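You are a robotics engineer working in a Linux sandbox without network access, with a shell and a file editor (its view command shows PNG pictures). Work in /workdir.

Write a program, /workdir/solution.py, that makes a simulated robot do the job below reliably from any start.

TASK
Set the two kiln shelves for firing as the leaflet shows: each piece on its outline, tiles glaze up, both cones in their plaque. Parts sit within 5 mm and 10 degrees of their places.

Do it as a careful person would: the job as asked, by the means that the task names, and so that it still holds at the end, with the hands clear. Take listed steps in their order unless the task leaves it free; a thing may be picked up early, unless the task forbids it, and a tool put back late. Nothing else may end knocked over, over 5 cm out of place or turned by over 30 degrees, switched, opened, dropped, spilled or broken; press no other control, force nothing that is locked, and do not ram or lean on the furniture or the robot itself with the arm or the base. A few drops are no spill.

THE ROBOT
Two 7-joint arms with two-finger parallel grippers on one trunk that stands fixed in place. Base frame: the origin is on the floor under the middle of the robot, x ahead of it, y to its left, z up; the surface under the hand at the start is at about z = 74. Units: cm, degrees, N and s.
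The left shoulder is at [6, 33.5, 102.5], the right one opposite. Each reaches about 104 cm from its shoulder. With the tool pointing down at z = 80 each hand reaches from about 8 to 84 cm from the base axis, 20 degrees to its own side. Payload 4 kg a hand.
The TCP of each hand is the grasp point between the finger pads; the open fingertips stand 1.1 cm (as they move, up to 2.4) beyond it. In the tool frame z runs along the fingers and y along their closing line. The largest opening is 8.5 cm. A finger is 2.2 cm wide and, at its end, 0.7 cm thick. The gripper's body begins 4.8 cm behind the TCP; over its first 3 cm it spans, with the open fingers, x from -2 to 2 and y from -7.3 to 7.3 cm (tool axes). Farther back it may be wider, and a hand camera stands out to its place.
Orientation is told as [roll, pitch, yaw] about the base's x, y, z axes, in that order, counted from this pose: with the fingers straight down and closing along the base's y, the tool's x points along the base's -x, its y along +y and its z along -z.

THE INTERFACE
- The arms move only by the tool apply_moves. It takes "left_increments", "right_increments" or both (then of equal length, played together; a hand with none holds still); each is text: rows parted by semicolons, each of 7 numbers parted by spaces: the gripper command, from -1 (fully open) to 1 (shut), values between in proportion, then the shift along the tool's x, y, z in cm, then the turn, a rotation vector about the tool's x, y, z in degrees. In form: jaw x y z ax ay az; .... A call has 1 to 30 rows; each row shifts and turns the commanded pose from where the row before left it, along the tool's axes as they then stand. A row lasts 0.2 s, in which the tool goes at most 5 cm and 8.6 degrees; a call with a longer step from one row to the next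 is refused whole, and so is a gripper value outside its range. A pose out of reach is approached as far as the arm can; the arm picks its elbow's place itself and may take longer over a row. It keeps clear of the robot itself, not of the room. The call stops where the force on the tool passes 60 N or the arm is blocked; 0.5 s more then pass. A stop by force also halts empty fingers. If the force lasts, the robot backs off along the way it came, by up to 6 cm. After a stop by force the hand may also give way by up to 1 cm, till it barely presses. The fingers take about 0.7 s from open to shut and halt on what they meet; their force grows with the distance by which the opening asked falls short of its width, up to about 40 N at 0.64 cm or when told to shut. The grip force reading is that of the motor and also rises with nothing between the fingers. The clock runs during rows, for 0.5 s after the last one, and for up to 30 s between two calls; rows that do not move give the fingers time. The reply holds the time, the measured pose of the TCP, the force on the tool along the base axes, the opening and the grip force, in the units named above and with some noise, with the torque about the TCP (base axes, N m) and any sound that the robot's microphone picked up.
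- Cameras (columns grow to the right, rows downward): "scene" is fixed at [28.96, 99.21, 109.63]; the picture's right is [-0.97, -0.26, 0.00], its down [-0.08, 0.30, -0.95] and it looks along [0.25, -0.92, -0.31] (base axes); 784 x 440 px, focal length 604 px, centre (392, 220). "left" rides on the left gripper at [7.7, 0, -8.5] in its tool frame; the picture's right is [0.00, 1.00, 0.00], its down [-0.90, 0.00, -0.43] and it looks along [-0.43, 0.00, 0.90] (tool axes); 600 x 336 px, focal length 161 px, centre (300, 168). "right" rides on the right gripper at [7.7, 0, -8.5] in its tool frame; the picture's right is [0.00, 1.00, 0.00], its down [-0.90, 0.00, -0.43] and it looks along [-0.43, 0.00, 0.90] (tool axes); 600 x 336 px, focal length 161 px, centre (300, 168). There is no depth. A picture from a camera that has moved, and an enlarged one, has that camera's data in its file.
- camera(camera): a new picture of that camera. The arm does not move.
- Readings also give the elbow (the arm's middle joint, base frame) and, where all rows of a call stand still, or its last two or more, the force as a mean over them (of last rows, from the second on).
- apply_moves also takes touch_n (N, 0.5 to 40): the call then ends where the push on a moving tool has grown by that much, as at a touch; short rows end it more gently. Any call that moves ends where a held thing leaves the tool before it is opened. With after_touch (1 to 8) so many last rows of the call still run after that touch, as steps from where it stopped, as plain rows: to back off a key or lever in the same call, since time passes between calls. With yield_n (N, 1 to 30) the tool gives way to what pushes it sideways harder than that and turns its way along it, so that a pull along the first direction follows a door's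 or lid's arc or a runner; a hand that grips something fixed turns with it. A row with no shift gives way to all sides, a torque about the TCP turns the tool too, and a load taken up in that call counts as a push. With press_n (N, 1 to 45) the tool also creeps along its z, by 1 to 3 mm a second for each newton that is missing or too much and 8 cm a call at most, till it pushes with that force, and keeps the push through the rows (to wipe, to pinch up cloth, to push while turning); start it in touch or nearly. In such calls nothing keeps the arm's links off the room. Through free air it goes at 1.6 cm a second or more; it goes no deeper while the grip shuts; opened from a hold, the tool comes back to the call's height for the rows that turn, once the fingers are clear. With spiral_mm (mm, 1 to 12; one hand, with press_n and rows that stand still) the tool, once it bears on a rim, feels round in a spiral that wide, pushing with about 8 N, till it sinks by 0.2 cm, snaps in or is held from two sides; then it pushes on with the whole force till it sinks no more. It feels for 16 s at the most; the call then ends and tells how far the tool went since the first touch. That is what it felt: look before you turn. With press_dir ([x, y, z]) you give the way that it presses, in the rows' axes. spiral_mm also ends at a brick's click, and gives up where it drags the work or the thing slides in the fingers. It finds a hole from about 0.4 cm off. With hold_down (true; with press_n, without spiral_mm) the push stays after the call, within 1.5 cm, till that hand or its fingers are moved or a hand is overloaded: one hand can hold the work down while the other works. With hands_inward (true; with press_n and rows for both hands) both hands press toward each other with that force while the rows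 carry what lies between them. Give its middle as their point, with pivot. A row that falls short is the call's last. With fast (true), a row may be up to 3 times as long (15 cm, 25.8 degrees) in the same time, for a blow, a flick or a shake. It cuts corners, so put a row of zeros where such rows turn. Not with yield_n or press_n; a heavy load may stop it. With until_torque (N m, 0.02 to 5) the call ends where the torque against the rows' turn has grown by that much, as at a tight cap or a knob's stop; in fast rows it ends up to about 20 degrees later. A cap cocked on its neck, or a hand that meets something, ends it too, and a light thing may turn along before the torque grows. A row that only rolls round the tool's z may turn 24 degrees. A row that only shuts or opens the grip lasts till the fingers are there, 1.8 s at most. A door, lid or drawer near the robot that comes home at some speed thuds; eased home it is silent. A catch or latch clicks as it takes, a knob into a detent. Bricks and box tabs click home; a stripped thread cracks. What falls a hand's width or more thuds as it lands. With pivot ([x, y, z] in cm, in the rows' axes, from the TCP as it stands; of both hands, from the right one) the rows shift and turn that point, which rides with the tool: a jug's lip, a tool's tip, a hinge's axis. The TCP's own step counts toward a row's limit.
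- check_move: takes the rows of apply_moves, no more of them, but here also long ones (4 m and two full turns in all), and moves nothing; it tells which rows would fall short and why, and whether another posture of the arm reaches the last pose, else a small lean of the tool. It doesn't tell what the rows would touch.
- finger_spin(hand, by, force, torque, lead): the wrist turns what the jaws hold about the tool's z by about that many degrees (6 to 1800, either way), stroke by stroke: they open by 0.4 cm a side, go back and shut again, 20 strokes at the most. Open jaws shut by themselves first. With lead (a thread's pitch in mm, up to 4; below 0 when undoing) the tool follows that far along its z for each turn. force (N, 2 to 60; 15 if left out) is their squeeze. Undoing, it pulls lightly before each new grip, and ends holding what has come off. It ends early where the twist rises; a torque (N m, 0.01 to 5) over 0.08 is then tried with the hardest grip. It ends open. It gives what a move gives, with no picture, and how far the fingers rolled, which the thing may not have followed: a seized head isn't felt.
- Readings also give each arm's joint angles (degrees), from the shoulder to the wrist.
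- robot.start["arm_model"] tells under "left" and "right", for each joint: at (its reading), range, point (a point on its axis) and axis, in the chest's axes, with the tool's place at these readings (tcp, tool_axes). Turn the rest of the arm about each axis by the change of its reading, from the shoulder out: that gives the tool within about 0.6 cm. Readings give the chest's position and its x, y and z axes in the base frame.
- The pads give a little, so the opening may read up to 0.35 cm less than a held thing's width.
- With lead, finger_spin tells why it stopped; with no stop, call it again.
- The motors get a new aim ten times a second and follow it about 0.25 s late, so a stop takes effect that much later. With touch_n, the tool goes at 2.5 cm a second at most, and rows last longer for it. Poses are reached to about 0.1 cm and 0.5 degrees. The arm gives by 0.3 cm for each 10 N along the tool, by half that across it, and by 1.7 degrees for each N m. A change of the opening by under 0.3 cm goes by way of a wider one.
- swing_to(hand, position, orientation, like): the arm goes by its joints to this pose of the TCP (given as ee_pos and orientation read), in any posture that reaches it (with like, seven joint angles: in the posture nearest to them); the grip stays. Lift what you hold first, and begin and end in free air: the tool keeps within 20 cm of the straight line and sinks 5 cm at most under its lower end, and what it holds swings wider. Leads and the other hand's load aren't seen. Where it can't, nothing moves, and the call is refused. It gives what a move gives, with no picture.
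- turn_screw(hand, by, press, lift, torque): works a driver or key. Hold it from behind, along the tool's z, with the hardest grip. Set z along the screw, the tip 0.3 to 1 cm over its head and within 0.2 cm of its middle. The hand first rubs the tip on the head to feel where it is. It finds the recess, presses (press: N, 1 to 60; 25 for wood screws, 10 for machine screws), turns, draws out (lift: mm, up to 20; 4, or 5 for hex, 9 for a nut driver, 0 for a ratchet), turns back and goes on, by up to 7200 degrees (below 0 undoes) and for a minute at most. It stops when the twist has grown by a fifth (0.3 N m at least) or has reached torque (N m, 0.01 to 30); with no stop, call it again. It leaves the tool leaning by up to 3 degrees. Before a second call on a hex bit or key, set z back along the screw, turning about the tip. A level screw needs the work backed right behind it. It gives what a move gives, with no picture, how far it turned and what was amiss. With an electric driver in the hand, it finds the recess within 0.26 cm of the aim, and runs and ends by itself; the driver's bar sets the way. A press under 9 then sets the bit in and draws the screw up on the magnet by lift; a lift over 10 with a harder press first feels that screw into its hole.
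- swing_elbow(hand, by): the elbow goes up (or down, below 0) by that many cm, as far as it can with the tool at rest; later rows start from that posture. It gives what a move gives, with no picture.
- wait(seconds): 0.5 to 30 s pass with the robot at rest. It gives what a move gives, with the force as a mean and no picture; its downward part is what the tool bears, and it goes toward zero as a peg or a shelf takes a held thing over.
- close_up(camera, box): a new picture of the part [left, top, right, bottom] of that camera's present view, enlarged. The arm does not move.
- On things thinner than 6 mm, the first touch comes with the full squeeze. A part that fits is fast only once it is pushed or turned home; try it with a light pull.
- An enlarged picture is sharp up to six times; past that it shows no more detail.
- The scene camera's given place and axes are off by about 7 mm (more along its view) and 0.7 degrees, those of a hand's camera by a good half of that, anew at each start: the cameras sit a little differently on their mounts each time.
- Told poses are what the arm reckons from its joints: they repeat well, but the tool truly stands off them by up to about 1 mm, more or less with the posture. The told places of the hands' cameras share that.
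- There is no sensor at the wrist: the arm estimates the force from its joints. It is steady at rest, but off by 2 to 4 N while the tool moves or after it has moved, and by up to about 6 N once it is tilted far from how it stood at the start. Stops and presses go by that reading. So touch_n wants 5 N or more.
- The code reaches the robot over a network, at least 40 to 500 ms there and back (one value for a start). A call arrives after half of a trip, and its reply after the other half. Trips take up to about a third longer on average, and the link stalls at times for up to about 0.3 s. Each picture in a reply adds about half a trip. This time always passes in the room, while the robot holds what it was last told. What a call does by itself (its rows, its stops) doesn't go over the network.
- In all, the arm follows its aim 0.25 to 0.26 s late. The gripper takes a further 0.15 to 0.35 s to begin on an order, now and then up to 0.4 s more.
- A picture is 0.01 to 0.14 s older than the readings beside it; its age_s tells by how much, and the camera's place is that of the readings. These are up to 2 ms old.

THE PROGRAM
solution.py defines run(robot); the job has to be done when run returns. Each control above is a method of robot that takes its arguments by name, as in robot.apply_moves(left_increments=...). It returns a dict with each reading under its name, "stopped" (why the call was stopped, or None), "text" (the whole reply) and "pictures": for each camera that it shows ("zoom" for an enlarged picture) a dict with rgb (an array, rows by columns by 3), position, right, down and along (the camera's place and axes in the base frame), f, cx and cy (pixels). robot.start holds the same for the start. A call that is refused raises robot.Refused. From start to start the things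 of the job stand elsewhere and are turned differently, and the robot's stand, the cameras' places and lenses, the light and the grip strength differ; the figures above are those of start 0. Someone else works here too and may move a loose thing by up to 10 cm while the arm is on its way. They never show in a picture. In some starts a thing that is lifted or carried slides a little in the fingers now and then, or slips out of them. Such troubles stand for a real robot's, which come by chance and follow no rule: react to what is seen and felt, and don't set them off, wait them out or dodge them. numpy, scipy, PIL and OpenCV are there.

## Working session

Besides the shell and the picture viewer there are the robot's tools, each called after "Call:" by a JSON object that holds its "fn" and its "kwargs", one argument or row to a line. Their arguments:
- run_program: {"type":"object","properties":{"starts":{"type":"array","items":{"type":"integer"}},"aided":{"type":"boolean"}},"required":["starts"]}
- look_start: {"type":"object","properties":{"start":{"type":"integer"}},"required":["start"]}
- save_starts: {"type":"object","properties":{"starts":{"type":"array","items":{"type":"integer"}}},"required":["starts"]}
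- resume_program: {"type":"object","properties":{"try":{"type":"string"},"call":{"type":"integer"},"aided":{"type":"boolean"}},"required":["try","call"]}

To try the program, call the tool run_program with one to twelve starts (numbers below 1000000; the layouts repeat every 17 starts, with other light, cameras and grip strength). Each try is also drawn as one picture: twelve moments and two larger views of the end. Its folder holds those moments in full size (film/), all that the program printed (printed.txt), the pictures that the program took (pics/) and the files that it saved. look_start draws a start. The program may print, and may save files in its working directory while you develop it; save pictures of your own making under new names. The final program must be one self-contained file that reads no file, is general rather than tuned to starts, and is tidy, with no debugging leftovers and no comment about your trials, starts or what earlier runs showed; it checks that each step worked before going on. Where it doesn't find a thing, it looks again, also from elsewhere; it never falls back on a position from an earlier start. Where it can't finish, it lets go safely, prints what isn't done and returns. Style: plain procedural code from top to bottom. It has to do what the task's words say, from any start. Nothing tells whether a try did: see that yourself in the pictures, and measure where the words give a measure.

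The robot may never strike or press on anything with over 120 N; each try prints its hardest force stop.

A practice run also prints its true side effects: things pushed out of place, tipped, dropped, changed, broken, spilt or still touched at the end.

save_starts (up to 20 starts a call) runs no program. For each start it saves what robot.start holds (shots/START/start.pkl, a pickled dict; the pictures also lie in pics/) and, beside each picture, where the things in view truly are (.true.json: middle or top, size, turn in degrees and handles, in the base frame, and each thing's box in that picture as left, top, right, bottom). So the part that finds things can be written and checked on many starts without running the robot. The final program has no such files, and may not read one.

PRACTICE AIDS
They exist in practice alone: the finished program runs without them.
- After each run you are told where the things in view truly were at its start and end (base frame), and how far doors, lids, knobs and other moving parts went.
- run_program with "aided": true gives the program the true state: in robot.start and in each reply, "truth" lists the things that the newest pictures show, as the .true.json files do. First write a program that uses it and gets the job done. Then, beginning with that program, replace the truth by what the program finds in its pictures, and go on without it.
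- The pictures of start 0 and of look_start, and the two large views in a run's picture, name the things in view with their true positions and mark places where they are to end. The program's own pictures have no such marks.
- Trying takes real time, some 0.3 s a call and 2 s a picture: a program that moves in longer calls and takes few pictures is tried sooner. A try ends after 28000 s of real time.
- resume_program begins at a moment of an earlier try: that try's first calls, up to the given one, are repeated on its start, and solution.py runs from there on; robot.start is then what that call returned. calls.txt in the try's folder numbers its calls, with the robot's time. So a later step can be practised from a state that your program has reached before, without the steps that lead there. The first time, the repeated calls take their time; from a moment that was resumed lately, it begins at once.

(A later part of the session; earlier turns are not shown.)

```bash
cd /workdir; cat src/p2_things.py src/p3_move.py
```

```text
# ---------------------------------------------------------------- the kit (origins at the middle of the foot)

def dots(segments, spacing):
    """Points along the segments, with the segments' directions."""
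    points, ways = [], []
    for a, b in segments:
        n = max(1, round(norm(b - a) / spacing) - 1)
        points += [a + (b - a) * (k + 1) / (n + 1) for k in range(n)]
        ways += [(b - a) / norm(b - a)] * n
    return np.array(points).reshape(-1, 3), np.array(ways).reshape(-1, 3)


def shape(solids, edges=(), lines=(), bevels=(), spacing=0.3, **facts):
    """A form: its solids and what to look for in pictures: edges, drawn lines, and bevels that show only in outline."""
    points, ways = dots([*edges, *lines, *bevels], spacing)
    sort = np.repeat(["edge", "line", "bevel"], [len(dots(group, spacing)[0]) for group in (edges, lines, bevels)])
    painted = [s["corners"] for s in solids]
    return {"solids": solids, "points": points, "ways": ways, "sort": sort, "painted": painted, **facts}


def shelf_shape(length, width, height, outlines):
    top = rect(length, width, height)
    lines = [line for outline in outlines for line in ring(outline + height * UP)]
    return shape([solid(top, rect(length, width, 0))], ring(top), lines, spacing=0.7, size=(length, width, height), turns=2)


def tile_shape(foot, rim, top, **facts):
    """The glaze begins at the rim."""
    return shape([solid(foot, rim, top)], ring(foot) + ring(rim), bevels=ring(top), painted=[np.vstack([rim, top])],
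                 bite=0.22, **facts)


HEXAGON_SPOTS = [(0, 3.342), (0, -3.342), *product((5.786, -5.786), [0]), *product((5.786, -5.786), (6.684, -6.684))]
PROP_SPOTS = list(product((11.77, -11.77), (5.586, -5.586)))
LINER_SPOTS = [(8.278, 4.19), (-8.278, -4.19)]
OBLONG_SPOTS = [(8.278, -3.591), (-8.278, 3.591)]
POCKET_SPOTS = [(2.8, 0), (-2.8, 0)]
PROP = rect(2.69, 2.69, 0), rect(2.69, 2.69, 5.05)
PLAQUE = rect(11.2, 3.4, 0), rect(11.2, 3.4, 1.2)
CONE_BASE = rect(2.8, 2.2, 0), rect(2.8, 2.2, 1.8)
CONE_SPIRE = polygon(3, 0.8, 1.8, 0.1), polygon(3, 0.26, 6.2, 0.63)

# turns: how many ways round it fits. holds: the camera's side and the width between the fingers.
# bite: the fingertips' height over its foot. slack: how far from its middle it may be held.
FORMS = {
    "bottom shelf": shelf_shape(30, 22, 2.2, [polygon(6, 3.077, 0, *s) for s in HEXAGON_SPOTS]
                                + [rect(3.04, 3.04, 0, *s) for s in PROP_SPOTS]),
    "upper shelf": shelf_shape(28, 15, 1.5, [rect(3.64, 11.42, 0)] + [rect(10.42, 2.14, 0, *s) for s in LINER_SPOTS]
                               + [rect(10.42, 5.335, 0, *s) for s in OBLONG_SPOTS]),
    "hexagon": tile_shape(polygon(6, 2.8, 0), polygon(6, 2.94, 0.7), polygon(6, 2.75, 1),
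                          turns=6, holds=[(a, 5.08) for a in range(0, 360, 60)], slack=[0]),
    "liner": tile_shape(rect(10.1, 1.85, 0), rect(10.16, 1.9, 0.75), rect(10, 1.75, 1),
                        turns=2, holds=[(0, 1.9), (180, 1.9)], slack=[0, 2.5, -2.5]),
    "oblong": tile_shape(rect(10.1, 5, 0), rect(10.16, 5.08, 0.75), rect(10, 4.9, 1),
                         turns=2, holds=[(0, 5.08), (180, 5.08)], slack=[0, 2, -2]),
    "prop": shape([solid(*PROP)], prism(*PROP) + ring(polygon(12, 0.66, 5.05)),
                  turns=4, holds=[(a, 2.8) for a in range(0, 360, 90)], bite=2.0, slack=[0]),
    "plaque": shape([solid(*PLAQUE)], prism(*PLAQUE) + [e for s in POCKET_SPOTS for e in ring(rect(3.33, 2.74, 1.2, *s))],
                    turns=2, holds=[(0, 3.4), (180, 3.4)], bite=0.22, slack=[0, 2, -2]),
    "cone": shape([solid(*CONE_BASE), solid(*CONE_SPIRE)], prism(*CONE_BASE) + prism(*CONE_SPIRE)[3:], spacing=0.2,
                  turns=1, holds=[(0, 2.2), (180, 2.2), (90, 2.8), (270, 2.8)], bite=1.05, slack=[0]),
    "stand": shape([solid(rect(17.5, 12, 0), rect(17.5, 12, 3.5))]),
    "leaflet": shape([solid(rect(17, 43, 0, 8), rect(1, 43, 26.5, 16)), solid(rect(2, 300, 0, 20), rect(2, 300, 80, 20))]),
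}

# What each kind of piece goes on, and where on it.
SEATS = {
    "hexagon": ("bottom shelf", [pose(*s, 2.2) for s in HEXAGON_SPOTS]),
    "prop": ("bottom shelf", [pose(*s, 2.2) for s in PROP_SPOTS]),
    "upper shelf": ("bottom shelf", [pose(z=7.28)]),
    "plaque": ("upper shelf", [pose(z=1.5, yaw=90)]),
    "liner": ("upper shelf", [pose(*s, 1.5) for s in LINER_SPOTS]),
    "oblong": ("upper shelf", [pose(*s, 1.5) for s in OBLONG_SPOTS]),
    "cone": ("plaque", [pose(*s, 0.4) for s in POCKET_SPOTS]),
}
PIECES = ("prop", "plaque", "cone", "oblong", "liner", "hexagon")

# ---------------------------------------------------------------- the robot

SIDE = {"left": 1, "right": -1}
UPPER_ARM, FOREARM, WRIST_TO_TCP = 42.1, 31.4, 31.0
FULL_GAP = 8.5
HAND_BODY = [solid(rect(6, 6, -5.6), polygon(8, 4.8, -11), polygon(8, 4.8, -35), rect(3, 4, -8.5, -5)),
             solid(rect(6, 6, -12.5, 7), rect(3, 5, -7, 8))]


def fingertip(gap):
    """How far the fingertips stand beyond the TCP."""
    return np.sqrt(5.75 ** 2 - (gap / 2 - 0.57) ** 2) - 3.3


@lru_cache(None)
def hand_solids(gap):
    """Both fingers with their links, then the palm and, last, the camera; in the tool's frame."""
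    g, tip = gap / 2, fingertip(gap)
    bars = [(1.1, (g, tip), (g + 0.75, tip), (g, tip - 3.8), (g + 0.75, tip - 3.8)),
            (0.9, (g + 0.3, tip - 1.4), (g + 1.4, tip - 1.9), (g + 3.1, tip - 4.9), (g + 3.1, tip - 5.6), (g + 0.3, tip - 5)),
            (1.95, (g + 0.15, tip - 4.2), (g + 0.8, tip - 3.8), (g + 1.4, tip - 4.5), (2.2, -8), (0.7, -7.4)),
            (1.4, (g + 2, tip - 5), (g + 3.1, tip - 5), (6.9, -8.5), (6.2, -9.4), (3, -9))]
    finger = [solid([[s * half, y, z] for y, z in corners for s in (1, -1)]) for half, *corners in bars]
    return finger + placed(pose(yaw=180), finger) + HAND_BODY


def hand_at(T, gap):
    return placed(T, hand_solids(round(min(gap, FULL_GAP), 1)))


# ---------------------------------------------------------------- what is known so far

ARMS = {hand: {"mount": np.eye(4), "load": [], "asked": FULL_GAP, "missed": []} for hand in SIDE}
TABLE = {"z": 74.0}
THINGS = []


def all_of(kind):
    return [thing for thing in THINGS if thing["kind"] == kind]


def the(kind):
    return next(iter(all_of(kind)), None)


def set_pose(thing, T):
    """A thing's bulk reaches down to the table: what is clear of it can be lowered there from above."""
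    solids = placed(T, FORMS[thing["kind"]]["solids"])
    bulk = [solid(s["corners"] + 0.1 * UP, s["corners"] * [1, 1, 0]) for s in solids]
    thing.update(T=T, solids=solids, bulk=bulk)


def remember(kind, T, **facts):
    THINGS.append({"kind": kind, "lost": False, "seat": None, **facts})
    set_pose(THINGS[-1], T)
    return THINGS[-1]


def others(*things):
    return [other for other in THINGS if not any(other is thing for thing in things)]


def forget(*things):
    THINGS[:] = others(*things)


def solids_of(things):
    return [s for thing in things for s in thing["solids"]]


# ---------------------------------------------------------------- moving the arms

def take_readings(reply):
    for hand, arm in ARMS.items():
        arm["at"] = pose(*reply[hand + "_ee_pos"], *reply[hand + "_orientation"][::-1]) @ pose(pitch=180)
        arm["gap"] = reply[hand + "_finger_gap"]
        arm["force"] = np.array(reply[hand + "_contact_force"])
        arm["joints"] = reply[hand + "_joint angles"]
        arm["elbow"] = np.array(reply[hand + "_elbow"])


def shoulder(hand):
    return np.array([6.0, 33.5 * SIDE[hand], 102.5])


def raised_elbow(hand, T):
    """Where the wrist is for this tool pose, and the elbow at its highest."""
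    wrist = T[:3, 3] - WRIST_TO_TCP * T[:3, 2]
    span = norm(wrist - shoulder(hand))
    along = (wrist - shoulder(hand)) / span
    over = UP - along * along[2]
    cosine = min(1, (UPPER_ARM ** 2 + span ** 2 - FOREARM ** 2) / (2 * UPPER_ARM * span))
    return wrist, shoulder(hand) + UPPER_ARM * (cosine * along + np.sqrt(1 - cosine ** 2) * over / norm(over))


def strain(hand, T, leeway=0.0):
    """A cost for how near this pose takes the arm to the ends of its joints; infinite beyond them."""
    wrist, elbow = raised_elbow(hand, T)
    span = norm(wrist - shoulder(hand))
    forearm = (wrist - elbow) / norm(wrist - elbow)
    outward = heading(bearing(wrist - shoulder(hand)))
    inward = outward * forearm[2] - UP * (forearm @ outward)
    bend = np.degrees(np.arctan2(inward @ T[:3, 2], forearm @ T[:3, 2]))
    turn = abs(bearing(forearm @ T[:3, :3]))
    if not (27 - leeway < span < 72 + leeway / 2 and 8 - 10 * leeway < bend < 112 and turn < 155 + 5 * leeway):
        return np.inf
    if any(np.abs(T - missed).max() < 1 and np.abs(T - missed)[:3, :3].max() < 0.1 for missed in ARMS[hand]["missed"]):
        return np.inf
    return max(0, span - 67, 33 - span) + max(0, 25 - bend, bend - 100) / 4 + (turn / 90) ** 3


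def leg(hand, A, B, pace=1.0):
    """The poses, one for each row, from A to B. The hand turns the way that its last joint allows."""
    a, b = tool_numbers(A), tool_numbers(B)
    for numbers, T in ((a, A), (b, B)):
        outward = bearing(raised_elbow(hand, T)[0] - shoulder(hand))
        if apart(T, ARMS[hand]["aim"]).max() < 1:
            outward -= SIDE[hand] * ARMS[hand]["joints"][6]
        numbers[3] = outward + wrap(numbers[3] - outward)
    if abs(wrap(b[3] - a[3])) < 15:
        b[3] = a[3] + wrap(b[3] - a[3])
    rows = int(np.ceil(max(norm(b[:3] - a[:3]) / 4.8, norm(b[3:] - a[3:]) / 7.5, 0.01) / pace))
    return [tool_pose(*(a + (b - a) * (k + 1) / rows)) for k in range(rows)]


def through(hand, *poses, pace=1.0):
    """The rows from where the hand is through these poses."""
    stops = [ARMS[hand]["aim"], *poses]
    return [T for A, B in zip(stops, stops[1:]) for T in leg(hand, A, B, pace)]


def rows_text(hand, path):
    arm = ARMS[hand]
    jaw = np.clip(1 - 2 * arm["asked"] / FULL_GAP, -1, 1)
    steps = [untwist(inv(A) @ B) for A, B in zip([arm["aim"], *path], path)]
    return ";".join(" ".join(f"{v:.4f}" for v in [jaw, *step]) for step in steps)


def play(robot, paths, **options):
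    """Move each hand along its path. Tells whether all of them got to the end."""
    for first in range(0, max(map(len, paths.values())), 30):
        parts = {hand: path[first:first + 30] for hand, path in paths.items()}
        reply = robot.apply_moves(**{hand + "_increments": rows_text(hand, part) for hand, part in parts.items()}, **options)
        take_readings(reply)
        cut_short = bool(reply["stopped"]) or "out of reach" in reply["text"]
        for hand, part in parts.items():
            arm = ARMS[hand]
            if hand + " hand out of reach" in reply["text"]:
                arm["missed"].append(paths[hand][-1])
            share = 1 if cut_short else 0 if len(paths) == 2 else 0.3
            arm["aim"] = part[-1] @ twist(share * untwist(inv(part[-1]) @ arm["at"]))
        if cut_short:
            return False
    return True


def go(robot, hand, *poses, pace=1.0, **options):
    return play(robot, {hand: through(hand, *poses, pace=pace)}, **options)


def set_gap(robot, hand, gap):
    ARMS[hand]["asked"] = gap
    return play(robot, {hand: [ARMS[hand]["aim"]] * 3})


def gaps_to(solids, things):
    """How near the solids come to each of the things."""
    if not things:
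        return np.zeros(0)
    gaps = distances(solids, [s for thing in things for s in thing["bulk"]]).min(axis=0)
    return np.minimum.reduceat(gaps, np.cumsum([0] + [len(thing["bulk"]) for thing in things[:-1]]))


def way_cost(hand, stops, gap):
    """A cost for going through these poses, which grows steeply when the way is tight or out of reach."""
    path = [T for A, B in zip(stops, stops[1:]) for T in leg(hand, A, B, 0.5)]
    effort = np.minimum([strain(hand, T, leeway=1) for T in path], 40).max()
    room = 1.5
    for T in path:
        body = hand_at(T, gap) + placed(T, ARMS[hand]["load"])
        room = min([room, *gaps_to(body, THINGS)])
        if room < 0.1:
            break
    return effort + 100 * (1.5 - room) + 0.05 * len(path)


def travel(robot, hand, goal, gap=None):
    """Rise no higher than is needed to clear everything, cross over, and come down to the goal."""
    arm = ARMS[hand]
    start = arm["aim"]
    arm["asked"] = arm["asked"] if gap is None else gap
    middle = (start[:3, 3] + goal[:3, 3]) / 2
    easy = shoulder(hand) + 58 * heading(bearing(middle - shoulder(hand)))
    detours = [[], [(start, middle)], [(goal, middle)], [(start, easy), (goal, easy)]]
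    lowest = max(goal[2, 3], min(start[2, 3], TABLE["z"] + 18))
    best, least = None, np.inf
    for rise, detour in product((0, 1.5, 3, 4.5, 6, 8, 11, 15), detours):
        if rise + 2 * len(detour) < least:
            spots = [(start, start[:3, 3]), *detour, (goal, goal[:3, 3])]
            stops = [moved(T, np.r_[spot[:2], lowest + rise] - T[:3, 3]) for T, spot in spots]
            if start[2, 3] > stops[0][2, 3]:
                stops[0] = start
            cost = rise + 2 * len(detour) + way_cost(hand, stops, max(arm["asked"], arm["gap"]))
            if cost < least:
                best, least = stops, cost
    return go(robot, hand, best[0], *best, goal, goal)


def park(robot, hand):
    rest = tool_pose(34, 58 * SIDE[hand], TABLE["z"] + 24, 0)
    if apart(ARMS[hand]["aim"], rest)[0] > 2:
        travel(robot, hand, rest)


def lift_elbow(robot, hand):
    sag = raised_elbow(hand, ARMS[hand]["at"])[1][2] - ARMS[hand]["elbow"][2]
    if sag > 1.5:
        take_readings(robot.swing_elbow(hand=hand, by=float(sag)))


def take_turn(robot, hand):
    """Get the other hand out of the way, and this arm's elbow up."""
    park(robot, "left" if hand == "right" else "right")
    lift_elbow(robot, hand)
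```

```bash
cd /workdir; cat src/p4_see.py src/p5_find.py
```

```text
# ---------------------------------------------------------------- pictures, and fitting forms to their edges

def make_view(hand, picture):
    arm, told = ARMS[hand], np.eye(4)
    axes = np.c_[picture["right"], picture["down"], picture["along"]]
    told[:3] = np.c_[Rotation.from_matrix(axes).as_matrix(), picture["position"]]
    arm["at"] = told @ inv(arm.setdefault("camera", inv(arm["at"]) @ told))
    hands = [s for a in ARMS.values() for s in hand_at(a["at"], a["gap"])[:-1 if a is arm else None]]
    return {"hand": hand, "told": told, "hands": hands, "f": picture["f"],
            "centre": np.array([picture["cx"], picture["cy"]]) - 0.5,
            "image": cv2.GaussianBlur(np.asarray(picture["rgb"], np.float32), (0, 0), 0.9)}


def look(robot, hand):
    return make_view(hand, robot.camera(camera=hand)["pictures"][hand])


def look_closely(robot, hand, solids):
    """An enlarged picture of these solids."""
    whole = {**ARMS[hand]["first view"], "told": ARMS[hand]["at"] @ ARMS[hand]["camera"]}
    size = np.array(whole["image"].shape[1::-1])
    uv = project(whole, np.vstack([s["corners"] for s in solids])).clip(0, size)
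    half = size / 2 * np.clip(((np.ptp(uv, axis=0) + 20) / size).max(), 0.25, 1)
    middle = np.clip((uv.min(axis=0) + uv.max(axis=0)) / 2, half, size - half)
    box = [int(round(v)) for v in (*(middle - half), *(middle + half))]
    return make_view(hand, robot.close_up(camera=hand, box=box)["pictures"]["zoom"])


def eye(view):
    return view["told"] @ ARMS[view["hand"]]["mount"]


def project(view, points):
    local = carry(inv(eye(view)), points)
    return view["centre"] + view["f"] * local[..., :2] / np.maximum(local[..., 2:], 0.1)


def cast(view, pixel, z):
    """Where the ray through this pixel meets the level z."""
    E = eye(view)
    ray = E[:3, :3] @ np.r_[(pixel - view["centre"]) / view["f"], 1]
    return E[:3, 3] + ray * (z - E[2, 3]) / min(ray[2], -0.02)


def sample(image, pixels):
    flat = pixels.reshape(-1, pixels.shape[-2], 2).astype(np.float32)
    return cv2.remap(image, flat, None, cv2.INTER_LINEAR).reshape(pixels.shape[:-1] + image.shape[2:])


def hidden(origin, points, solids, grow):
    """Which points lie behind the solids, grown by that much, as seen from the origin."""
    planes = np.vstack([s["planes"] for s in solids])
    firsts = np.cumsum([0] + [len(s["planes"]) for s in solids[:-1]])
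    rate = (points - origin) @ planes[:, :3].T
    t = (grow - planes[:, :3] @ origin - planes[:, 3]) / np.where(np.abs(rate) < 1e-9, 1e-9, rate)
    enter = np.maximum.reduceat(np.where(rate < 0, t, 0), firsts, axis=1)
    leave = np.minimum.reduceat(np.where(rate >= 0, t, 1), firsts, axis=1)
    return (np.maximum(enter, 0) < np.minimum(leave, 1)).any(axis=1)


def in_sight(view, points, screens=()):
    uv = project(view, points)
    inside = np.all((uv > 6) & (uv < np.array(view["image"].shape[1::-1]) - 7), axis=1)
    return inside & ~hidden(eye(view)[:3, 3], points, [*view["hands"], *screens], 0.08)


def find_edges(view, form, T, reach, screens=()):
    """For each visible edge point, the strongest edge or drawn line within `reach` cm across it."""
    points, origin = carry(T, form["points"]), eye(view)[:3, 3]
    tested = np.where(form["sort"][:, None] == "bevel", 2 * points - origin, points)
    seen = in_sight(view, points, screens) & ~hidden(origin, tested, placed(T, form["solids"]), -0.01)
    if seen.sum() < 3:
        return None
    points = points[seen]
    uv = project(view, points)
    way = project(view, points + 0.01 * form["ways"][seen] @ T[:3, :3].T) - uv
    normal = way[:, ::-1] * [1, -1] / np.maximum(norm(way, axis=1, keepdims=True), 1e-9)
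    scale = carry(inv(eye(view)), points)[:, 2] / view["f"]
    span = np.maximum(reach / scale, 1.5)
    steps = np.arange(-np.ceil(span.max()) - 2, np.ceil(span.max()) + 2.1, 0.5)
    profile = sample(view["image"], uv[:, None] + normal[:, None] * steps[:, None])
    step = norm(profile[:, 4:-2] - profile[:, 2:-4], axis=2)
    line = (profile[:, 6:] + profile[:, :-6] - 2 * profile[:, 3:-3]).mean(axis=2)
    response = np.where(form["sort"][seen, None] == "line", line, step)
    offsets, inner = steps[4:-4], response[:, 1:-1]
    peaks = (inner >= response[:, :-2]) & (inner > response[:, 2:]) & (np.abs(offsets) <= span[:, None])
    merit = peaks * np.sqrt(np.maximum(inner, 0)) * np.exp(-(offsets / span[:, None]) ** 2)
    best = merit.argmax(axis=1)
    a, b, c = (response[np.arange(len(best)), best + k] for k in range(3))
    offset = offsets[best] + 0.25 * np.clip((a - c) / np.minimum(a - 2 * b + c, -1e-6), -1, 1)
    return {"view": view, "points": form["points"][seen], "seen": seen, "pixels": uv + normal * offset[:, None],
            "normal": normal * scale[:, None], "weight": (merit.max(axis=1) > 0) * np.clip((b - 2) / 10, 0, 1)}


def misses(found, T):
    """How far, in cm, the form's edges at this pose lie from those found."""
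    return np.concatenate([((project(e["view"], carry(T, e["points"])) - e["pixels"]) * e["normal"]).sum(axis=1)
                           for e in found])


def solve(residuals, weight, x, spread, noise):
    """Robust least squares, each unknown drawn toward zero according to its spread."""
    free = np.flatnonzero(spread)
    prior = 1 / np.asarray(spread, float)[free] ** 2
    for _ in range(2):
        r = residuals(x)
        J = np.array([(residuals(x + 0.01 * np.eye(len(x))[k]) - r) / 0.01 for k in free]).T
        w = weight / (1 + (r / noise) ** 2) / 0.1 ** 2
        x[free] -= np.linalg.solve(J.T @ (J * w[:, None]) + np.diag(prior), J.T @ (w * r) + prior * x[free])
    return x


LEVEL = (1, 1, 0, 0, 0, 15)


def refine(views, kind, T, screens=(), spread=LEVEL, frame=None, reaches=(0.45, 0.3, 0.2, 0.12, 0.1)):
    """Fit a pose to the edges, as far as `spread` frees each shift and turn along the frame's axes.

    Returns it with the share of the visible edge points that agree."""
    frame = pose(*T[:3, 3]) if frame is None else frame
    start, x = inv(frame) @ T, np.zeros(6)
    for reach in reaches:
        found = [e for e in (find_edges(v, FORMS[kind], frame @ twist(x) @ start, reach, screens) for v in views) if e]
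        if sum(len(e["weight"]) for e in found) < 12:
            return T, 0.0
        weight = np.concatenate([e["weight"] for e in found])
        x = solve(lambda y: misses(found, frame @ twist(y) @ start), weight, x, spread, reach / 2)
    T = frame @ twist(x) @ start
    allowed = np.maximum(0.06, 0.7 * np.concatenate([norm(e["normal"], axis=1) for e in found]))
    return T, np.mean((np.abs(misses(found, T)) < allowed) & (weight > 0.25))


def fit_mount(views, shelf):
    """Fit how the camera really sits on its hand, and the shelf's pose, to views from several sides."""
    arm, start, x = ARMS[views[0]["hand"]], shelf["T"], np.zeros(10)

    def apply(y):
        arm["mount"] = twist(y[:6])
        return start @ pose(*y[6:])

    for reach in (1.0, 0.8, 0.6, 0.3, 0.2, 0.12, 0.1):
        found = [e for e in (find_edges(v, FORMS[shelf["kind"]], apply(x), reach) for v in views) if e]
        weight = np.concatenate([e["weight"] for e in found])
        x = solve(lambda y: misses(found, apply(y)), weight, x, [0.5] * 3 + [0.6] * 3 + [5, 5, 1, 5], reach / 2)
    set_pose(shelf, apply(x))


# ---------------------------------------------------------------- finding things

def paint(view, corner_sets, grow=0):
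    """The pixels covered by the convex hulls of these sets of corners."""
    mask = np.zeros(view["image"].shape[:2], np.uint8)
    back = inv(eye(view))
    for corners in corner_sets:
        local = carry(back, corners)
        ahead, behind = local[local[:, 2] > 0.5], local[local[:, 2] <= 0.5, None]
        if len(ahead):
            cuts = ahead + (behind - ahead) * (0.5 - ahead[:, 2:]) / (behind - ahead)[..., 2:]
            local = np.vstack([ahead, cuts.reshape(-1, 3)])
            uv = view["centre"] + view["f"] * local[:, :2] / local[:, 2:]
            cv2.fillConvexPoly(mask, cv2.convexHull(np.int32(uv * 8)), 255, cv2.LINE_AA, 3)
    return cv2.dilate(mask, np.ones((2 * grow + 1,) * 2, np.uint8)) > 250


def cover(view, solids, grow=0):
    return paint(view, [s["corners"] for s in solids], grow)


def silhouette(view, kind, T, grow=0):
    return paint(view, [carry(T, corners) for corners in FORMS[kind]["painted"]], grow)


def shelves():
    return all_of("bottom shelf") + all_of("upper shelf")


def sort_colours(view):
    """Add to the view which pixels have each kind's colour, judged against the table's."""
    spots = np.array(list(product(range(30, 78, 2), range(-50, 51, 2), [TABLE["z"]])))
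    spots = spots[in_sight(view, spots, solids_of(THINGS))]
    if len(spots) > 10:
        TABLE[view["hand"]] = np.median(sample(view["image"], project(view, spots)), axis=0)
    ratio = (view["image"] + 4) / (TABLE[view["hand"]] + 4)
    grey = ratio.mean(axis=2)
    red, blue, light = (ratio[..., 0] - ratio[..., 1]) / grey, (ratio[..., 2] - ratio[..., 1]) / grey, np.log(grey)
    hue, strength = np.degrees(np.arctan2(-blue, red)), np.hypot(red, blue)
    lit = ratio.max(axis=2) > 0.4
    warm = lit & (strength > 0.24)
    pale = (light > 0.2) & (strength < 0.35) & (light + 2 * (red - blue) > 0.5)
    pink = (light > 0.1) & (strength < 0.3) & (red > 0.05) & (red + blue > -0.01)
    for shelf in shelves():
        top = paint(view, [shelf["solids"][0]["corners"][:4]], 2)
        bare = top & pale & ~cover(view, solids_of(t for t in THINGS if t["kind"] in PIECES))
        if bare.sum() > 50:
            pink &= ~top | (red + blue > np.median((red + blue)[bare]) + 0.045)
    masks = {"hexagon": pink, "prop": warm & (hue > 58) & (hue < 90), "cone": warm & (hue > 27) & (hue < 52),
             "plaque": warm & (hue > 10) & (hue < 30), "liner": lit & (blue > 0.2) & (red > 0.05),
             "oblong": (light > 0.1) & (red < -0.05) & (blue < -0.05), "pale": pale,
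             "table": (strength < 0.15) & ~pale & (light > -0.9)}
    view["colours"] = {name: cv2.medianBlur(mask.astype(np.uint8), 3) > 0 for name, mask in masks.items()}
    view["blind"] = cover(view, view["hands"], 2)
    return view


def best_rectangle(views, z, length, width, angles, open_behind=False):
    """The pose of the pale rectangle that stands out best on the level z, and how well (up to 2)."""
    xs, ys = np.arange(68 if open_behind else 20, 98, 0.5), np.arange(-65, 65, 0.5)
    grid = np.stack(np.meshgrid(xs, ys, [z], indexing="ij"), axis=-1)[:, :, 0]
    votes = [sample(np.float32((2 * v["colours"]["pale"] - 1) * ~v["blind"]), project(v, grid)) for v in views]
    plan = np.sum(votes, axis=0) / np.maximum(np.abs(votes).sum(axis=0), 1)
    offsets = np.dstack(np.mgrid[-50:51, -50:51]) * 0.5
    fits = []
    for angle in angles:
        u, v = offsets @ heading(angle)[:2], offsets @ heading(angle + 90)[:2]
        out = np.maximum(np.abs(u) - length / 2, np.abs(v) - width / 2)
        inside, around = (out < 0) & (out > -3), (out > 0) & (out < 2) & ~(open_behind & (u > length / 2))
        score = cv2.filter2D(plan, -1, inside / inside.sum() - around / around.sum(), borderType=cv2.BORDER_CONSTANT)
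        i, k = np.unravel_index(score.argmax(), score.shape)
        fits.append((pose(xs[i], ys[k], z, angle), score[i, k]))
    return max(fits, key=lambda fit: fit[1])


def find_shelf(views, kind, foot):
    """Look for a shelf whose underside is at that level; remember it if its edges and outlines are there."""
    length, width, height = FORMS[kind]["size"]
    T = moved(best_rectangle(views, foot + height, length, width, range(0, 180, 3))[0], -height * UP)
    fits = [refine([v], kind, T, spread=(1, 1, 0.5, 0, 0, 10), reaches=(1, 0.7, 0.4, 0.2, 0.1)) for v in views
            if in_sight(v, carry(T, FORMS[kind]["points"])).mean() > 0.6]
    T, share = max(fits, key=lambda fit: fit[1], default=(T, 0))
    if share > 0.5:
        forget(*all_of(kind))
        remember(kind, moved(T, (foot - T[2, 3]) * UP))


def find_leaflet(views):
    T, score = best_rectangle(views, TABLE["z"] + 0.5, 2, 42, range(-12, 13, 3), open_behind=True)
    if score > 1.1:
        remember("leaflet", T @ pose(-1, 0, -0.5))


def floor_at(point):
    """The level of what a piece would lie on here."""
    tops = [levels(s["solids"])[1] for s in shelves()
            if np.all(np.abs(carry(inv(s["T"]), point)[:2]) < np.array(FORMS[s["kind"]]["size"][:2]) / 2)]
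    return max(tops, default=TABLE["z"])


def evidence(view, kind, floor, things):
    """+1 where the picture has this kind's colour, -1 where not, 0 where one of the things may be in the way."""
    tall = [t for t in things if levels(t["solids"])[1] > floor + 0.5]
    alike = [t for t in tall if t["kind"] == kind or t["kind"] not in PIECES]
    sides = cover(view, solids_of(shelves()), 2) & ~paint(view, [s["solids"][0]["corners"][:4] for s in shelves()])
    unclear = view["blind"] | cover(view, solids_of(alike), 2) | sides
    return np.where(view["colours"][kind], 1, -1 * ~cover(view, solids_of(tall), 1)).astype(np.float32) * ~unclear


def agreement(view, kind, T, signs):
    """The share of a piece that is in plain view, and how much of that has its colour."""
    corners = project(view, carry(T, np.vstack(FORMS[kind]["painted"])))
    if np.any(corners < 0) or np.any(corners > view["image"].shape[1::-1]):
        return 0, 0
    inside = signs[silhouette(view, kind, T)]
    return np.mean(inside != 0), np.sum(inside > 0) / max(np.sum(inside != 0), 1)


def match(view, kind, T, signs):
    """Slide the silhouette over the evidence. Gives the best pose on the same level, and its score."""
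    shadow = silhouette(view, kind, T).astype(np.uint8)
    x, y, w, h = cv2.boundingRect(shadow)
    if not w:
        return T, -np.inf
    pad = max(w, h) // 2
    window = signs[max(y - pad, 0):y + h + pad, max(x - pad, 0):x + w + pad]
    scores = cv2.matchTemplate(window, np.float32(shadow[y:y + h, x:x + w]), cv2.TM_CCORR)
    _, score, _, corner = cv2.minMaxLoc(scores)
    middle = carry(T, np.vstack(FORMS[kind]["painted"]).mean(axis=0))
    shift = np.array(corner) - [min(x, pad), min(y, pad)]
    return moved(T, cast(view, project(view, middle) + shift, middle[2]) - middle), score


def fit_piece(view, kind, pixel, floor, signs, things):
    """The pose of a piece of this kind that shows at that pixel, or None."""
    form, fits = FORMS[kind], []
    for yaw in range(0, 360 // form["turns"], 12):
        T = pose(yaw=yaw)
        middle = carry(T, np.vstack(form["painted"]).mean(axis=0))
        fits.append(match(view, kind, moved(T, cast(view, pixel, floor + middle[2]) - middle), signs))
    fits.sort(key=lambda fit: -fit[1])
    screens = solids_of(t for t in things if levels(t["solids"])[1] > floor + 0.5)
    fits = [refine([view], kind, match(view, kind, T, signs)[0], screens) for T, _ in fits[:8 if kind == "cone" else 2]]
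    T, share = max(fits, key=lambda fit: fit[1] + agreement(view, kind, fit[0], signs)[1])
    plain, coloured = agreement(view, kind, T, signs)
    body = cover(view, placed(T, form["solids"]), 2)
    around = cover(view, placed(T, form["solids"]), 5) & ~body & (signs != 0)
    ground = view["colours"]["table" if floor == TABLE["z"] else "pale"] & (signs < 0)
    LOG.append((kind, T[:3, 3].round(1), np.round([plain, coloured, share, ground[around].mean() if around.any() else -1], 2)))
    if plain > 0.55 and coloured > 0.7 and share > 0.5 and ground[around].sum() > 0.5 * around.sum() \
            and abs(floor_at(T[:3, 3]) - floor) < 0.1:
        return T


LOG = []


def range_to(view, T):
    return norm(T[:3, 3] - eye(view)[:3, 3])


def doubt_pieces(view):
    """Mark the pieces that are not where they were; measure those that are nearer than before."""
    for piece in [t for t in THINGS if t["kind"] in PIECES and range_to(view, t["T"]) < 50]:
        signs = evidence(view, piece["kind"], levels(piece["solids"])[0], others(piece))
        plain, coloured = agreement(view, piece["kind"], piece["T"], signs)
        if plain > 0.5:
            piece["lost"] = coloured < 0.5
        if plain > 0.7 and not piece["lost"] and range_to(view, piece["T"]) < 0.8 * piece["range"]:
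            measure(view, piece)


def find_pieces(view):
    """Add the pieces that the picture shows and that are not yet known."""
    for kind, floor in product(PIECES, [TABLE["z"]] + [levels(s["solids"])[1] for s in shelves()]):
        known = [t for t in THINGS if not t["lost"]]
        signs = evidence(view, kind, floor, known)
        _, _, sizes, middles = cv2.connectedComponentsWithStats(cv2.morphologyEx(
            np.uint8(signs > 0), cv2.MORPH_OPEN, np.ones((3, 3), np.uint8)))
        for area, pixel in zip(sizes[1:, 4], middles[1:]):
            T = pose(*cast(view, pixel, floor + 1) - UP)
            if area < 30 or range_to(view, T) > 55 or abs(floor_at(T[:3, 3]) - floor) > 0.1:
                continue
            if 0.3 < area / max(silhouette(view, kind, T).sum(), 1) < 3.5:
                T = fit_piece(view, kind, pixel, floor, signs, known)
                if T is not None:
                    lost = [t for t in all_of(kind) if t["lost"]]
                    forget(*sorted(lost, key=lambda t: apart(t["T"], T)[0])[:1])
                    known.append(remember(kind, T, range=range_to(view, T)))
                    signs = evidence(view, kind, floor, known)


def screens_for(thing):
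    return solids_of(t for t in others(thing) if not t["lost"] and levels(t["solids"])[1] > levels(thing["solids"])[0] + 0.5)


def measure(view, thing, screens=()):
    """Fit a known thing to its edges in this view. Tells whether they are there."""
    T, share = refine([view], thing["kind"], thing["T"], [*screens, *screens_for(thing)])
    LOG.append(("measure " + thing["kind"], T[:3, 3].round(2), np.round([*apart(T, thing["T"]), share], 2)))
    if share > 0.5:
        set_pose(thing, T)
        thing["range"] = range_to(view, T)
    return share > 0.5


def study(view):
    """Bring what is known up to date with this picture."""
    sort_colours(view)
    doubt_pieces(view)
    find_pieces(view)
    return view
```

```bash
cd /workdir; cat src/p6_plan.py src/p7_pieces.py
```

```text
# ---------------------------------------------------------------- choosing how to move a piece

HOVER = 6.5
RELEASE = 0.6


@lru_cache(None)
def grips(kind):
    """The ways to hold a piece: the tool's pose in its frame, the width held, and a cost."""
    form, found = FORMS[kind], []
    for (facing, width), pitch, offset in product(form["holds"], (0, 12, 22, 32, -12, -22, -32), form["slack"]):
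        lean = np.sin(np.radians(pitch))
        tip = heading(facing) * (offset + 0.6 * lean) + (form["bite"] + 1.1 * abs(lean)) * UP
        cost = max(pitch / 8, -pitch / 5) + abs(offset) + 3 * (width - form["holds"][0][1])
        found.append({"G": tool_pose(*tip, facing, pitch) @ pose(z=-fingertip(width)), "width": width, "cost": cost})
    return found


def all_turns(kind, T):
    turns = FORMS[kind]["turns"]
    return [T @ pose(yaw=360 * k / turns) for k in range(turns)]


def crowding(gaps, things):
    """A cost for these gaps, and the loose pieces that would first have to be moved away."""
    blockers = [thing for thing, gap in zip(things, gaps) if gap < 0.3]
    if any(thing["kind"] not in PIECES or thing["seat"] is not None for thing in blockers):
        return np.inf, []
    return 8 * np.max(1 - gaps[gaps >= 0.3], initial=0) + 30 * len(blockers), blockers


def room_at(piece, T, grip, opening, arriving):
    """The crowding of the hand, opened by that much, at the piece's pose T; if arriving, of the piece too."""
    body = placed(T, FORMS[piece["kind"]]["solids"])
    fingers = hand_at(T @ grip["G"], grip["width"] + opening)
    floor, lowest = levels(body)[0], levels(fingers)[0]
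    if lowest < floor + 0.1:
        return np.inf, []
    things = [t for t in others(piece) if levels(t["solids"])[1] > floor + 0.3
              and not (t["kind"] == SEATS[piece["kind"]][0] and levels(t["solids"])[1] < lowest and floor > t["T"][2, 3] + 0.2)]
    return crowding(gaps_to(fingers + body * arriving, things), things)


def arm_cost(hand, T):
    return (strain(hand, T) + strain(hand, moved(T, HOVER * UP))) / 2


def best_plan(pieces, goals):
    """The cheapest way for one hand to bring one of the pieces to one of the goals (pose, cost), or None."""
    kind, options = pieces[0]["kind"], []
    for (g, grip), hand in product(enumerate(grips(kind)), SIDE):
        puts = [(cost + arm_cost(hand, goal @ grip["G"]), k) for k, (goal, cost) in enumerate(goals)]
        for p, piece in enumerate(pieces):
            pick = piece["T"] @ grip["G"]
            way = apart(ARMS[hand]["aim"], moved(pick, HOVER * UP))
            cost = grip["cost"] + arm_cost(hand, pick) + min(way @ [0.3, 0.1], 2) + way[0] / 50
            options += [(cost + put + norm(goals[k][0][:3, 3] - pick[:3, 3]) / 20, hand, p, g, k) for put, k in puts]

    @lru_cache(None)
    def picking(p, g):
        rooms = [(*room_at(pieces[p], pieces[p]["T"], grips(kind)[g], o, False), o) for o in (1.4, RELEASE)]
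        return min(rooms, key=lambda room: room[0] - 2 * room[2])

    @lru_cache(None)
    def putting(p, g, k):
        return room_at(pieces[p], goals[k][0], grips(kind)[g], RELEASE, True)

    best, least = None, np.inf
    for cost, hand, p, g, k in sorted(options):
        if cost >= least:
            break
        (near, blockers, opening), (far, more) = picking(p, g), putting(p, g, k)
        if cost + near + far < least:
            least = cost + near + far
            best = {"hand": hand, "piece": pieces[p], "grip": grips(kind)[g], "opening": opening,
                    "goal": goals[k][0], "blockers": blockers + more, "cost": least}
    return best


def free_spots(piece, shunned=()):
    """Goals on the bare table that both hands reach, away from the shunned points."""
    radius = norm(np.vstack(FORMS[piece["kind"]]["painted"])[:, :2], axis=1).max()
    spots = np.array(list(product(range(34, 72, 3), range(-42, 43, 3), [TABLE["z"] + 0.5])))
    gaps = np.min([(spots @ s["planes"][:, :3].T + s["planes"][:, 3]).max(axis=1)
                   for thing in others(piece) for s in thing["bulk"]], axis=0) - radius
    costs = np.maximum(0, 7 - gaps) * 1.5 + np.maximum(0, np.max([norm(spots - shoulder(h), axis=1) for h in SIDE], axis=0) - 68) / 3
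    costs += np.where(gaps > 2, 0, np.inf)
    for point in shunned:
        costs += np.maximum(0, 20 - norm((spots - point)[:, :2], axis=1)) * 2
    goals = []
    while len(goals) < 48 and costs.min() < np.inf:
        spot = spots[costs.argmin()]
        goals += [(pose(*spot[:2], TABLE["z"], yaw), costs.min()) for yaw in range(0, 360, 30)]
        costs[norm(spots - spot, axis=1) < 12] = np.inf
    return goals


# ---------------------------------------------------------------- looking over the table

def survey_views(robot, shift):
    """Pictures of the whole table, from places that differ by the shift."""
    for hand, side in SIDE.items():
        take_turn(robot, hand)
        for x, y, z, pitch in ((42, 13, 24, 0), (61, 13, 22, 25), (61, 42, 22, 25), (42, 42, 24, 0)):
            goal = tool_pose(x + shift / 2, side * (y - shift), TABLE["z"] + z - shift / 3, 3 * shift * side, pitch)
            travel(robot, hand, goal, FULL_GAP) if THINGS else go(robot, hand, goal)
            yield look(robot, hand)


def view_pose(hand, target, distance, turn, pitch):
    """The tool pose from which the camera, turned that far from outward, has the target well in view."""
    T = tool_pose(0, 0, 0, bearing(target - shoulder(hand)) + turn, pitch)
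    return moved(T, target - carry(T @ ARMS[hand]["camera"], [0, -0.2 * distance, distance]))


def calibrate(robot, hand):
    """Learn how the camera sits on the hand, from views of the nearest shelf from several sides."""
    shelf = min(shelves(), key=lambda s: norm(s["T"][:3, 3] - shoulder(hand)))
    take_turn(robot, hand)
    views = []
    for turn, pitch, distance in ((-95, 12, 25), (0, 20, 27), (0, 0, 21), (95, 12, 25)):
        goal = view_pose(hand, shelf["T"][:3, 3] + 2 * UP, distance, turn, pitch)
        if strain(hand, goal) < np.inf and travel(robot, hand, goal, FULL_GAP):
            views.append(look_closely(robot, hand, shelf["solids"]))
    if len(views) < 2:
        return False
    fit_mount(views, shelf)
    return refine(views, shelf["kind"], shelf["T"])[1] > 0.6


def survey(robot):
    """Find the shelves, the leaflet and the pieces, and calibrate both cameras."""
    for shift in (0, 8, -8):
        views = [sort_colours(view) for view in survey_views(robot, shift)]
        forget(*THINGS)
        find_shelf(views, "bottom shelf", TABLE["z"])
        find_shelf(views, "upper shelf", TABLE["z"] + 3.5)
        find_leaflet(views)
        if len(THINGS) == 3 and all(calibrate(robot, hand) for hand in ("left", "right")):
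            TABLE["z"] = the("bottom shelf")["T"][2, 3]
            remember("stand", moved(the("upper shelf")["T"], -3.5 * UP))
            for view in views:
                study(view)
            return True
    return False


def search(robot, kind, shift):
    """Look over the table again until a loose piece of that kind shows."""
    for view in survey_views(robot, shift):
        study(view)
        if loose(kind):
            return


# ---------------------------------------------------------------- picking and putting

def loose(kind):
    return [piece for piece in all_of(kind) if piece["seat"] is None and not piece["lost"]]


def taken(kind):
    return [piece["seat"] for piece in all_of(kind) if piece["seat"] is not None and not piece["lost"]]


def seat_poses(kind, seat):
    """The poses in which a piece sits right on that seat. The second cone leans the way of the first."""
    T = the(SEATS[kind][0])["T"] @ SEATS[kind][1][seat]
    if kind != "cone":
        return all_turns(kind, T)
    first = [cone for cone in all_of(kind) if cone["seat"] not in (None, seat) and not cone["lost"]]
    return [P for P in (T, T @ pose(yaw=180)) if all(P[:3, 0] @ cone["T"][:3, 0] > 0 for cone in first)]


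def sits(piece, seat, distance, angle):
    errors = [apart(piece["T"], T) for T in seat_poses(piece["kind"], seat)]
    return any(e[0] < distance and e[1] < angle for e in errors)


def holding(hand, grip):
    return -0.6 < ARMS[hand]["gap"] - grip["width"] < 0.4


def rise(robot, hand, by=HOVER):
    T = moved(ARMS[hand]["aim"], by * UP)
    return go(robot, hand, T, T)


def let_go(robot, hand, grip):
    ARMS[hand]["load"] = []
    set_gap(robot, hand, grip["width"] + RELEASE)
    rise(robot, hand)


def confirm(robot, hand, piece):
    """Look at a piece under the hand. Gives it, measured anew, or one like it that lies there; else None."""
    kind, spot = piece["kind"], piece["T"]
    view = study(look(robot, hand))
    there = [p for p in all_of(kind) if not p["lost"] and apart(p["T"], spot)[0] < 2]
    if there and kind == "cone":
        view = look_closely(robot, hand, placed(there[0]["T"] @ pose(z=1), FORMS["plaque"]["solids"]) + there[0]["solids"])
        fits = [refine([view], kind, there[0]["T"] @ pose(yaw=yaw), screens_for(there[0])) for yaw in (0, 90, 180, 270)]
        LOG.append(("cone turns", [round(f[1], 2) for f in fits]))
        set_pose(there[0], max(fits, key=lambda fit: fit[1])[0])
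    if there and measure(view, there[0]):
        return there[0], view
    forget(*there, piece)
    return None, view


def pick(robot, plan, goals):
    """Look at the piece from close above and take it. Gives the plan by which it is held, or None."""
    for _ in range(4):
        hand = plan["hand"]
        take_turn(robot, hand)
        hover = moved(plan["piece"]["T"] @ plan["grip"]["G"], HOVER * UP)
        if not travel(robot, hand, hover, plan["grip"]["width"] + 1.4):
            return None
        piece = confirm(robot, hand, plan["piece"])[0]
        plan = piece and best_plan([piece], goals)
        if not plan or plan["blockers"]:
            return None
        grip = plan["grip"]
        target = piece["T"] @ grip["G"]
        if plan["hand"] == hand and np.all(apart(moved(target, HOVER * UP), hover) < (1.5, 12)):
            break
    else:
        return None
    arm = ARMS[hand]
    arm["asked"] = grip["width"] + plan["opening"]
    over = moved(target, HOVER * UP)
    go(robot, hand, over, over, moved(target, 1.5 * UP), target, target, touch_n=10)
    if apart(arm["at"], target)[0] < 0.35:
        set_gap(robot, hand, grip["width"] - 1.2)
        if holding(hand, grip):
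            forget(piece)
            arm["load"] = placed(inv(grip["G"]), FORMS[piece["kind"]]["solids"])
            return plan
    print(f"The {piece['kind']} was not where the fingers closed; looking again.")
    let_go(robot, hand, grip)
    return None


def pose_in_hand(view, kind, G):
    """Where the held piece really is, given how it was last held; None if it is not seen in the fingers."""
    tips = ARMS[view["hand"]]["at"] @ pose(z=2)
    expected = ARMS[view["hand"]]["at"] @ inv(G)
    T, share = refine([view], kind, expected, spread=(0.4, 0.15, 0.04, 0.5, 0.5, 3), frame=tips)
    if share < 0.8:
        slides = product((-1.2, -0.6, 0, 0.6, 1.2), (0, 0.6), (-15, 0, 15))
        starts = [tips @ pose(x, 0, z, pitch=turn) @ inv(tips) @ expected for x, z, turn in slides]
        fits = [refine([view], kind, S, spread=(0.8, 0.15, 0.3, 2, 8, 3), frame=tips) for S in starts]
        T, share = max([(T, share + 0.1), *fits], key=lambda fit: fit[1])
    LOG.append(("in hand " + kind, untwist(inv(tips) @ T @ inv(expected) @ tips).round(2), round(share, 2)))
    return T if share > 0.4 else None


def put(robot, plan, support):
    """Carry the held piece over its goal, see how it lies in the fingers, and set it down."""
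    hand, kind, grip, goal = plan["hand"], plan["piece"]["kind"], plan["grip"], plan["goal"]
    arm, G, height = ARMS[hand], grip["G"], 2.0
    on_support = inv(support["T"]) @ goal if support else None
    arrived = travel(robot, hand, moved(goal @ G, height * UP))
    for _ in range(4):
        if not (arrived and holding(hand, grip)):
            break
        load = placed(arm["at"], arm["load"])
        view = look_closely(robot, hand, load + support["solids"]) if kind == "cone" and support else look(robot, hand)
        T = pose_in_hand(view, kind, G)
        if T is not None:
            G = inv(T) @ arm["at"]
            arm["load"] = placed(inv(G), FORMS[kind]["solids"])
        if support:
            arrived = measure(view, support, placed(arm["at"], arm["load"]))
            goal = support["T"] @ on_support
        off = apart(moved(goal @ G, height * UP), arm["at"])
        if not arrived or np.all(off < ((0.1, 1.5) if kind == "cone" and support else (0.4, 4))):
            break
        height = 1.4 if kind == "cone" else height
        arrived = go(robot, hand, moved(goal @ G, height * UP), moved(goal @ G, height * UP))
    if not holding(hand, grip):
        print(f"The {kind} slipped out of the fingers; looking for it.")
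        let_go(robot, hand, grip)
        study(look(robot, hand))
        return None
    if not arrived:
        return set_aside_held(robot, plan)
    over, target = moved(goal @ G, height * UP), goal @ G
    go(robot, hand, over, moved(target, 0.5 * UP), moved(target, 0.2 * UP), target, target, touch_n=8)
    piece = remember(kind, goal, range=np.inf)
    let_go(robot, hand, grip)
    return piece


def set_aside_held(robot, plan):
    """Put what the hand holds down on the bare table."""
    hand, grip, piece = plan["hand"], plan["grip"], plan["piece"]
    goals = [(cost + arm_cost(hand, T @ grip["G"]) + room_at(piece, T, grip, RELEASE, True)[0], k, T)
             for k, (T, cost) in enumerate([*free_spots(piece), (piece["T"], 5)])]
    goal = min(goals)[2]
    travel(robot, hand, moved(goal @ grip["G"], 2 * UP))
    go(robot, hand, goal @ grip["G"], touch_n=8)
    let_go(robot, hand, grip)
    remember(piece["kind"], goal, range=np.inf)


def shift_aside(robot, piece, goals, depth=0):
    """Move a loose piece to one of these goals on the table."""
    plan = best_plan([piece], goals) if goals else None
    if plan and plan["blockers"] and depth < 2:
        blocker = plan["blockers"][0]
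        return shift_aside(robot, blocker, free_spots(blocker, [piece["T"][:3, 3], plan["goal"][:3, 3]]), depth + 1)
    if not plan or plan["blockers"]:
        return False
    plan = pick(robot, plan, goals)
    piece = plan and put(robot, plan, None)
    if piece:
        confirm(robot, plan["hand"], piece)
    return True


def relay(robot, pieces, goals):
    """Bring a piece that no hand can take straight to its seat to a spot from where one can."""
    for piece in pieces:
        spots = []
        for T, cost in free_spots(piece):
            onward = min(grip["cost"] + arm_cost(hand, T @ grip["G"]) + arm_cost(hand, goal @ grip["G"])
                         for grip, hand, (goal, _) in product(grips(piece["kind"]), SIDE, goals) if grip["cost"] < 3)
            spots += [(T, cost + onward)] * bool(onward < np.inf)
        if shift_aside(robot, piece, spots):
            return True
    return False


def fill_seat(robot, kind, seat):
    """One attempt at getting a piece onto this seat. Tells whether there was anything to try."""
    support, pieces = the(SEATS[kind][0]), loose(kind)
    goals = [(T, 0) for T in seat_poses(kind, seat)]
    pieces = [p for p in pieces if apart(p["T"], goals[0][0])[0] < 3] or pieces
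    plan = best_plan(pieces, goals)
    if not plan:
        return relay(robot, pieces, goals)
    if plan["blockers"]:
        blocker = plan["blockers"][0]
        return shift_aside(robot, blocker, free_spots(blocker, [plan["piece"]["T"][:3, 3]]))
    plan = pick(robot, plan, goals)
    piece = plan and put(robot, plan, support)
    if piece:
        piece, view = confirm(robot, plan["hand"], piece)
        if piece and measure(view, support):
            LOG.append(("seat", kind, seat, np.min([apart(piece["T"], T) for T in seat_poses(kind, seat)], axis=0).round(2)))
            if sits(piece, seat, 0.3, 5):
                piece["seat"] = seat
    return True


def fill(robot, kind):
    """Fill every seat of this kind. Tells whether that is done."""
    seats, searches = range(len(SEATS[kind][1])), 0
    for _ in range(4 * len(seats) + 8):
        empty = [seat for seat in seats if seat not in taken(kind)]
        if not empty:
            return True
        if not (loose(kind) and any(fill_seat(robot, kind, seat) for seat in empty)):
            if searches == 3:
                break
            search(robot, kind, (8, -8, 0)[searches])
            searches += 1
    return len(taken(kind)) == len(seats)


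def inspect(robot, shelf):
    """Look at a shelf from two sides. What does not sit right on it any more loses its seat."""
    hand = min(SIDE, key=lambda h: norm(shelf["T"][:3, 3] - shoulder(h)))
    take_turn(robot, hand)
    views = []
    for turn in (-45, 45):
        travel(robot, hand, view_pose(hand, shelf["T"][:3, 3] + 3 * UP, 25, turn, 12), FULL_GAP)
        views.append(study(look(robot, hand)))
    set_pose(shelf, refine(views, shelf["kind"], shelf["T"], screens_for(shelf))[0])
    for kind in [k for k in PIECES if shelf["kind"] in (SEATS[k][0], SEATS.get(SEATS[k][0], [0])[0]) and
                 (shelf["kind"] == "upper shelf") == (k not in ("hexagon", "prop"))]:
        for piece in all_of(kind):
            T, share = refine(views, kind, piece["T"], screens_for(piece))
            set_pose(piece, T)
            seats = [seat for seat in range(len(SEATS[kind][1])) if sits(piece, seat, 0.35, 7)]
            LOG.append(("inspect", kind, piece["seat"], seats, round(share, 2), piece["lost"], min(apart(T, P)[0] for seat in range(len(SEATS[kind][1])) for P in seat_poses(kind, seat)).round(2)))
            piece["seat"] = seats[0] if seats and share > 0.4 and not piece["lost"] else None
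```

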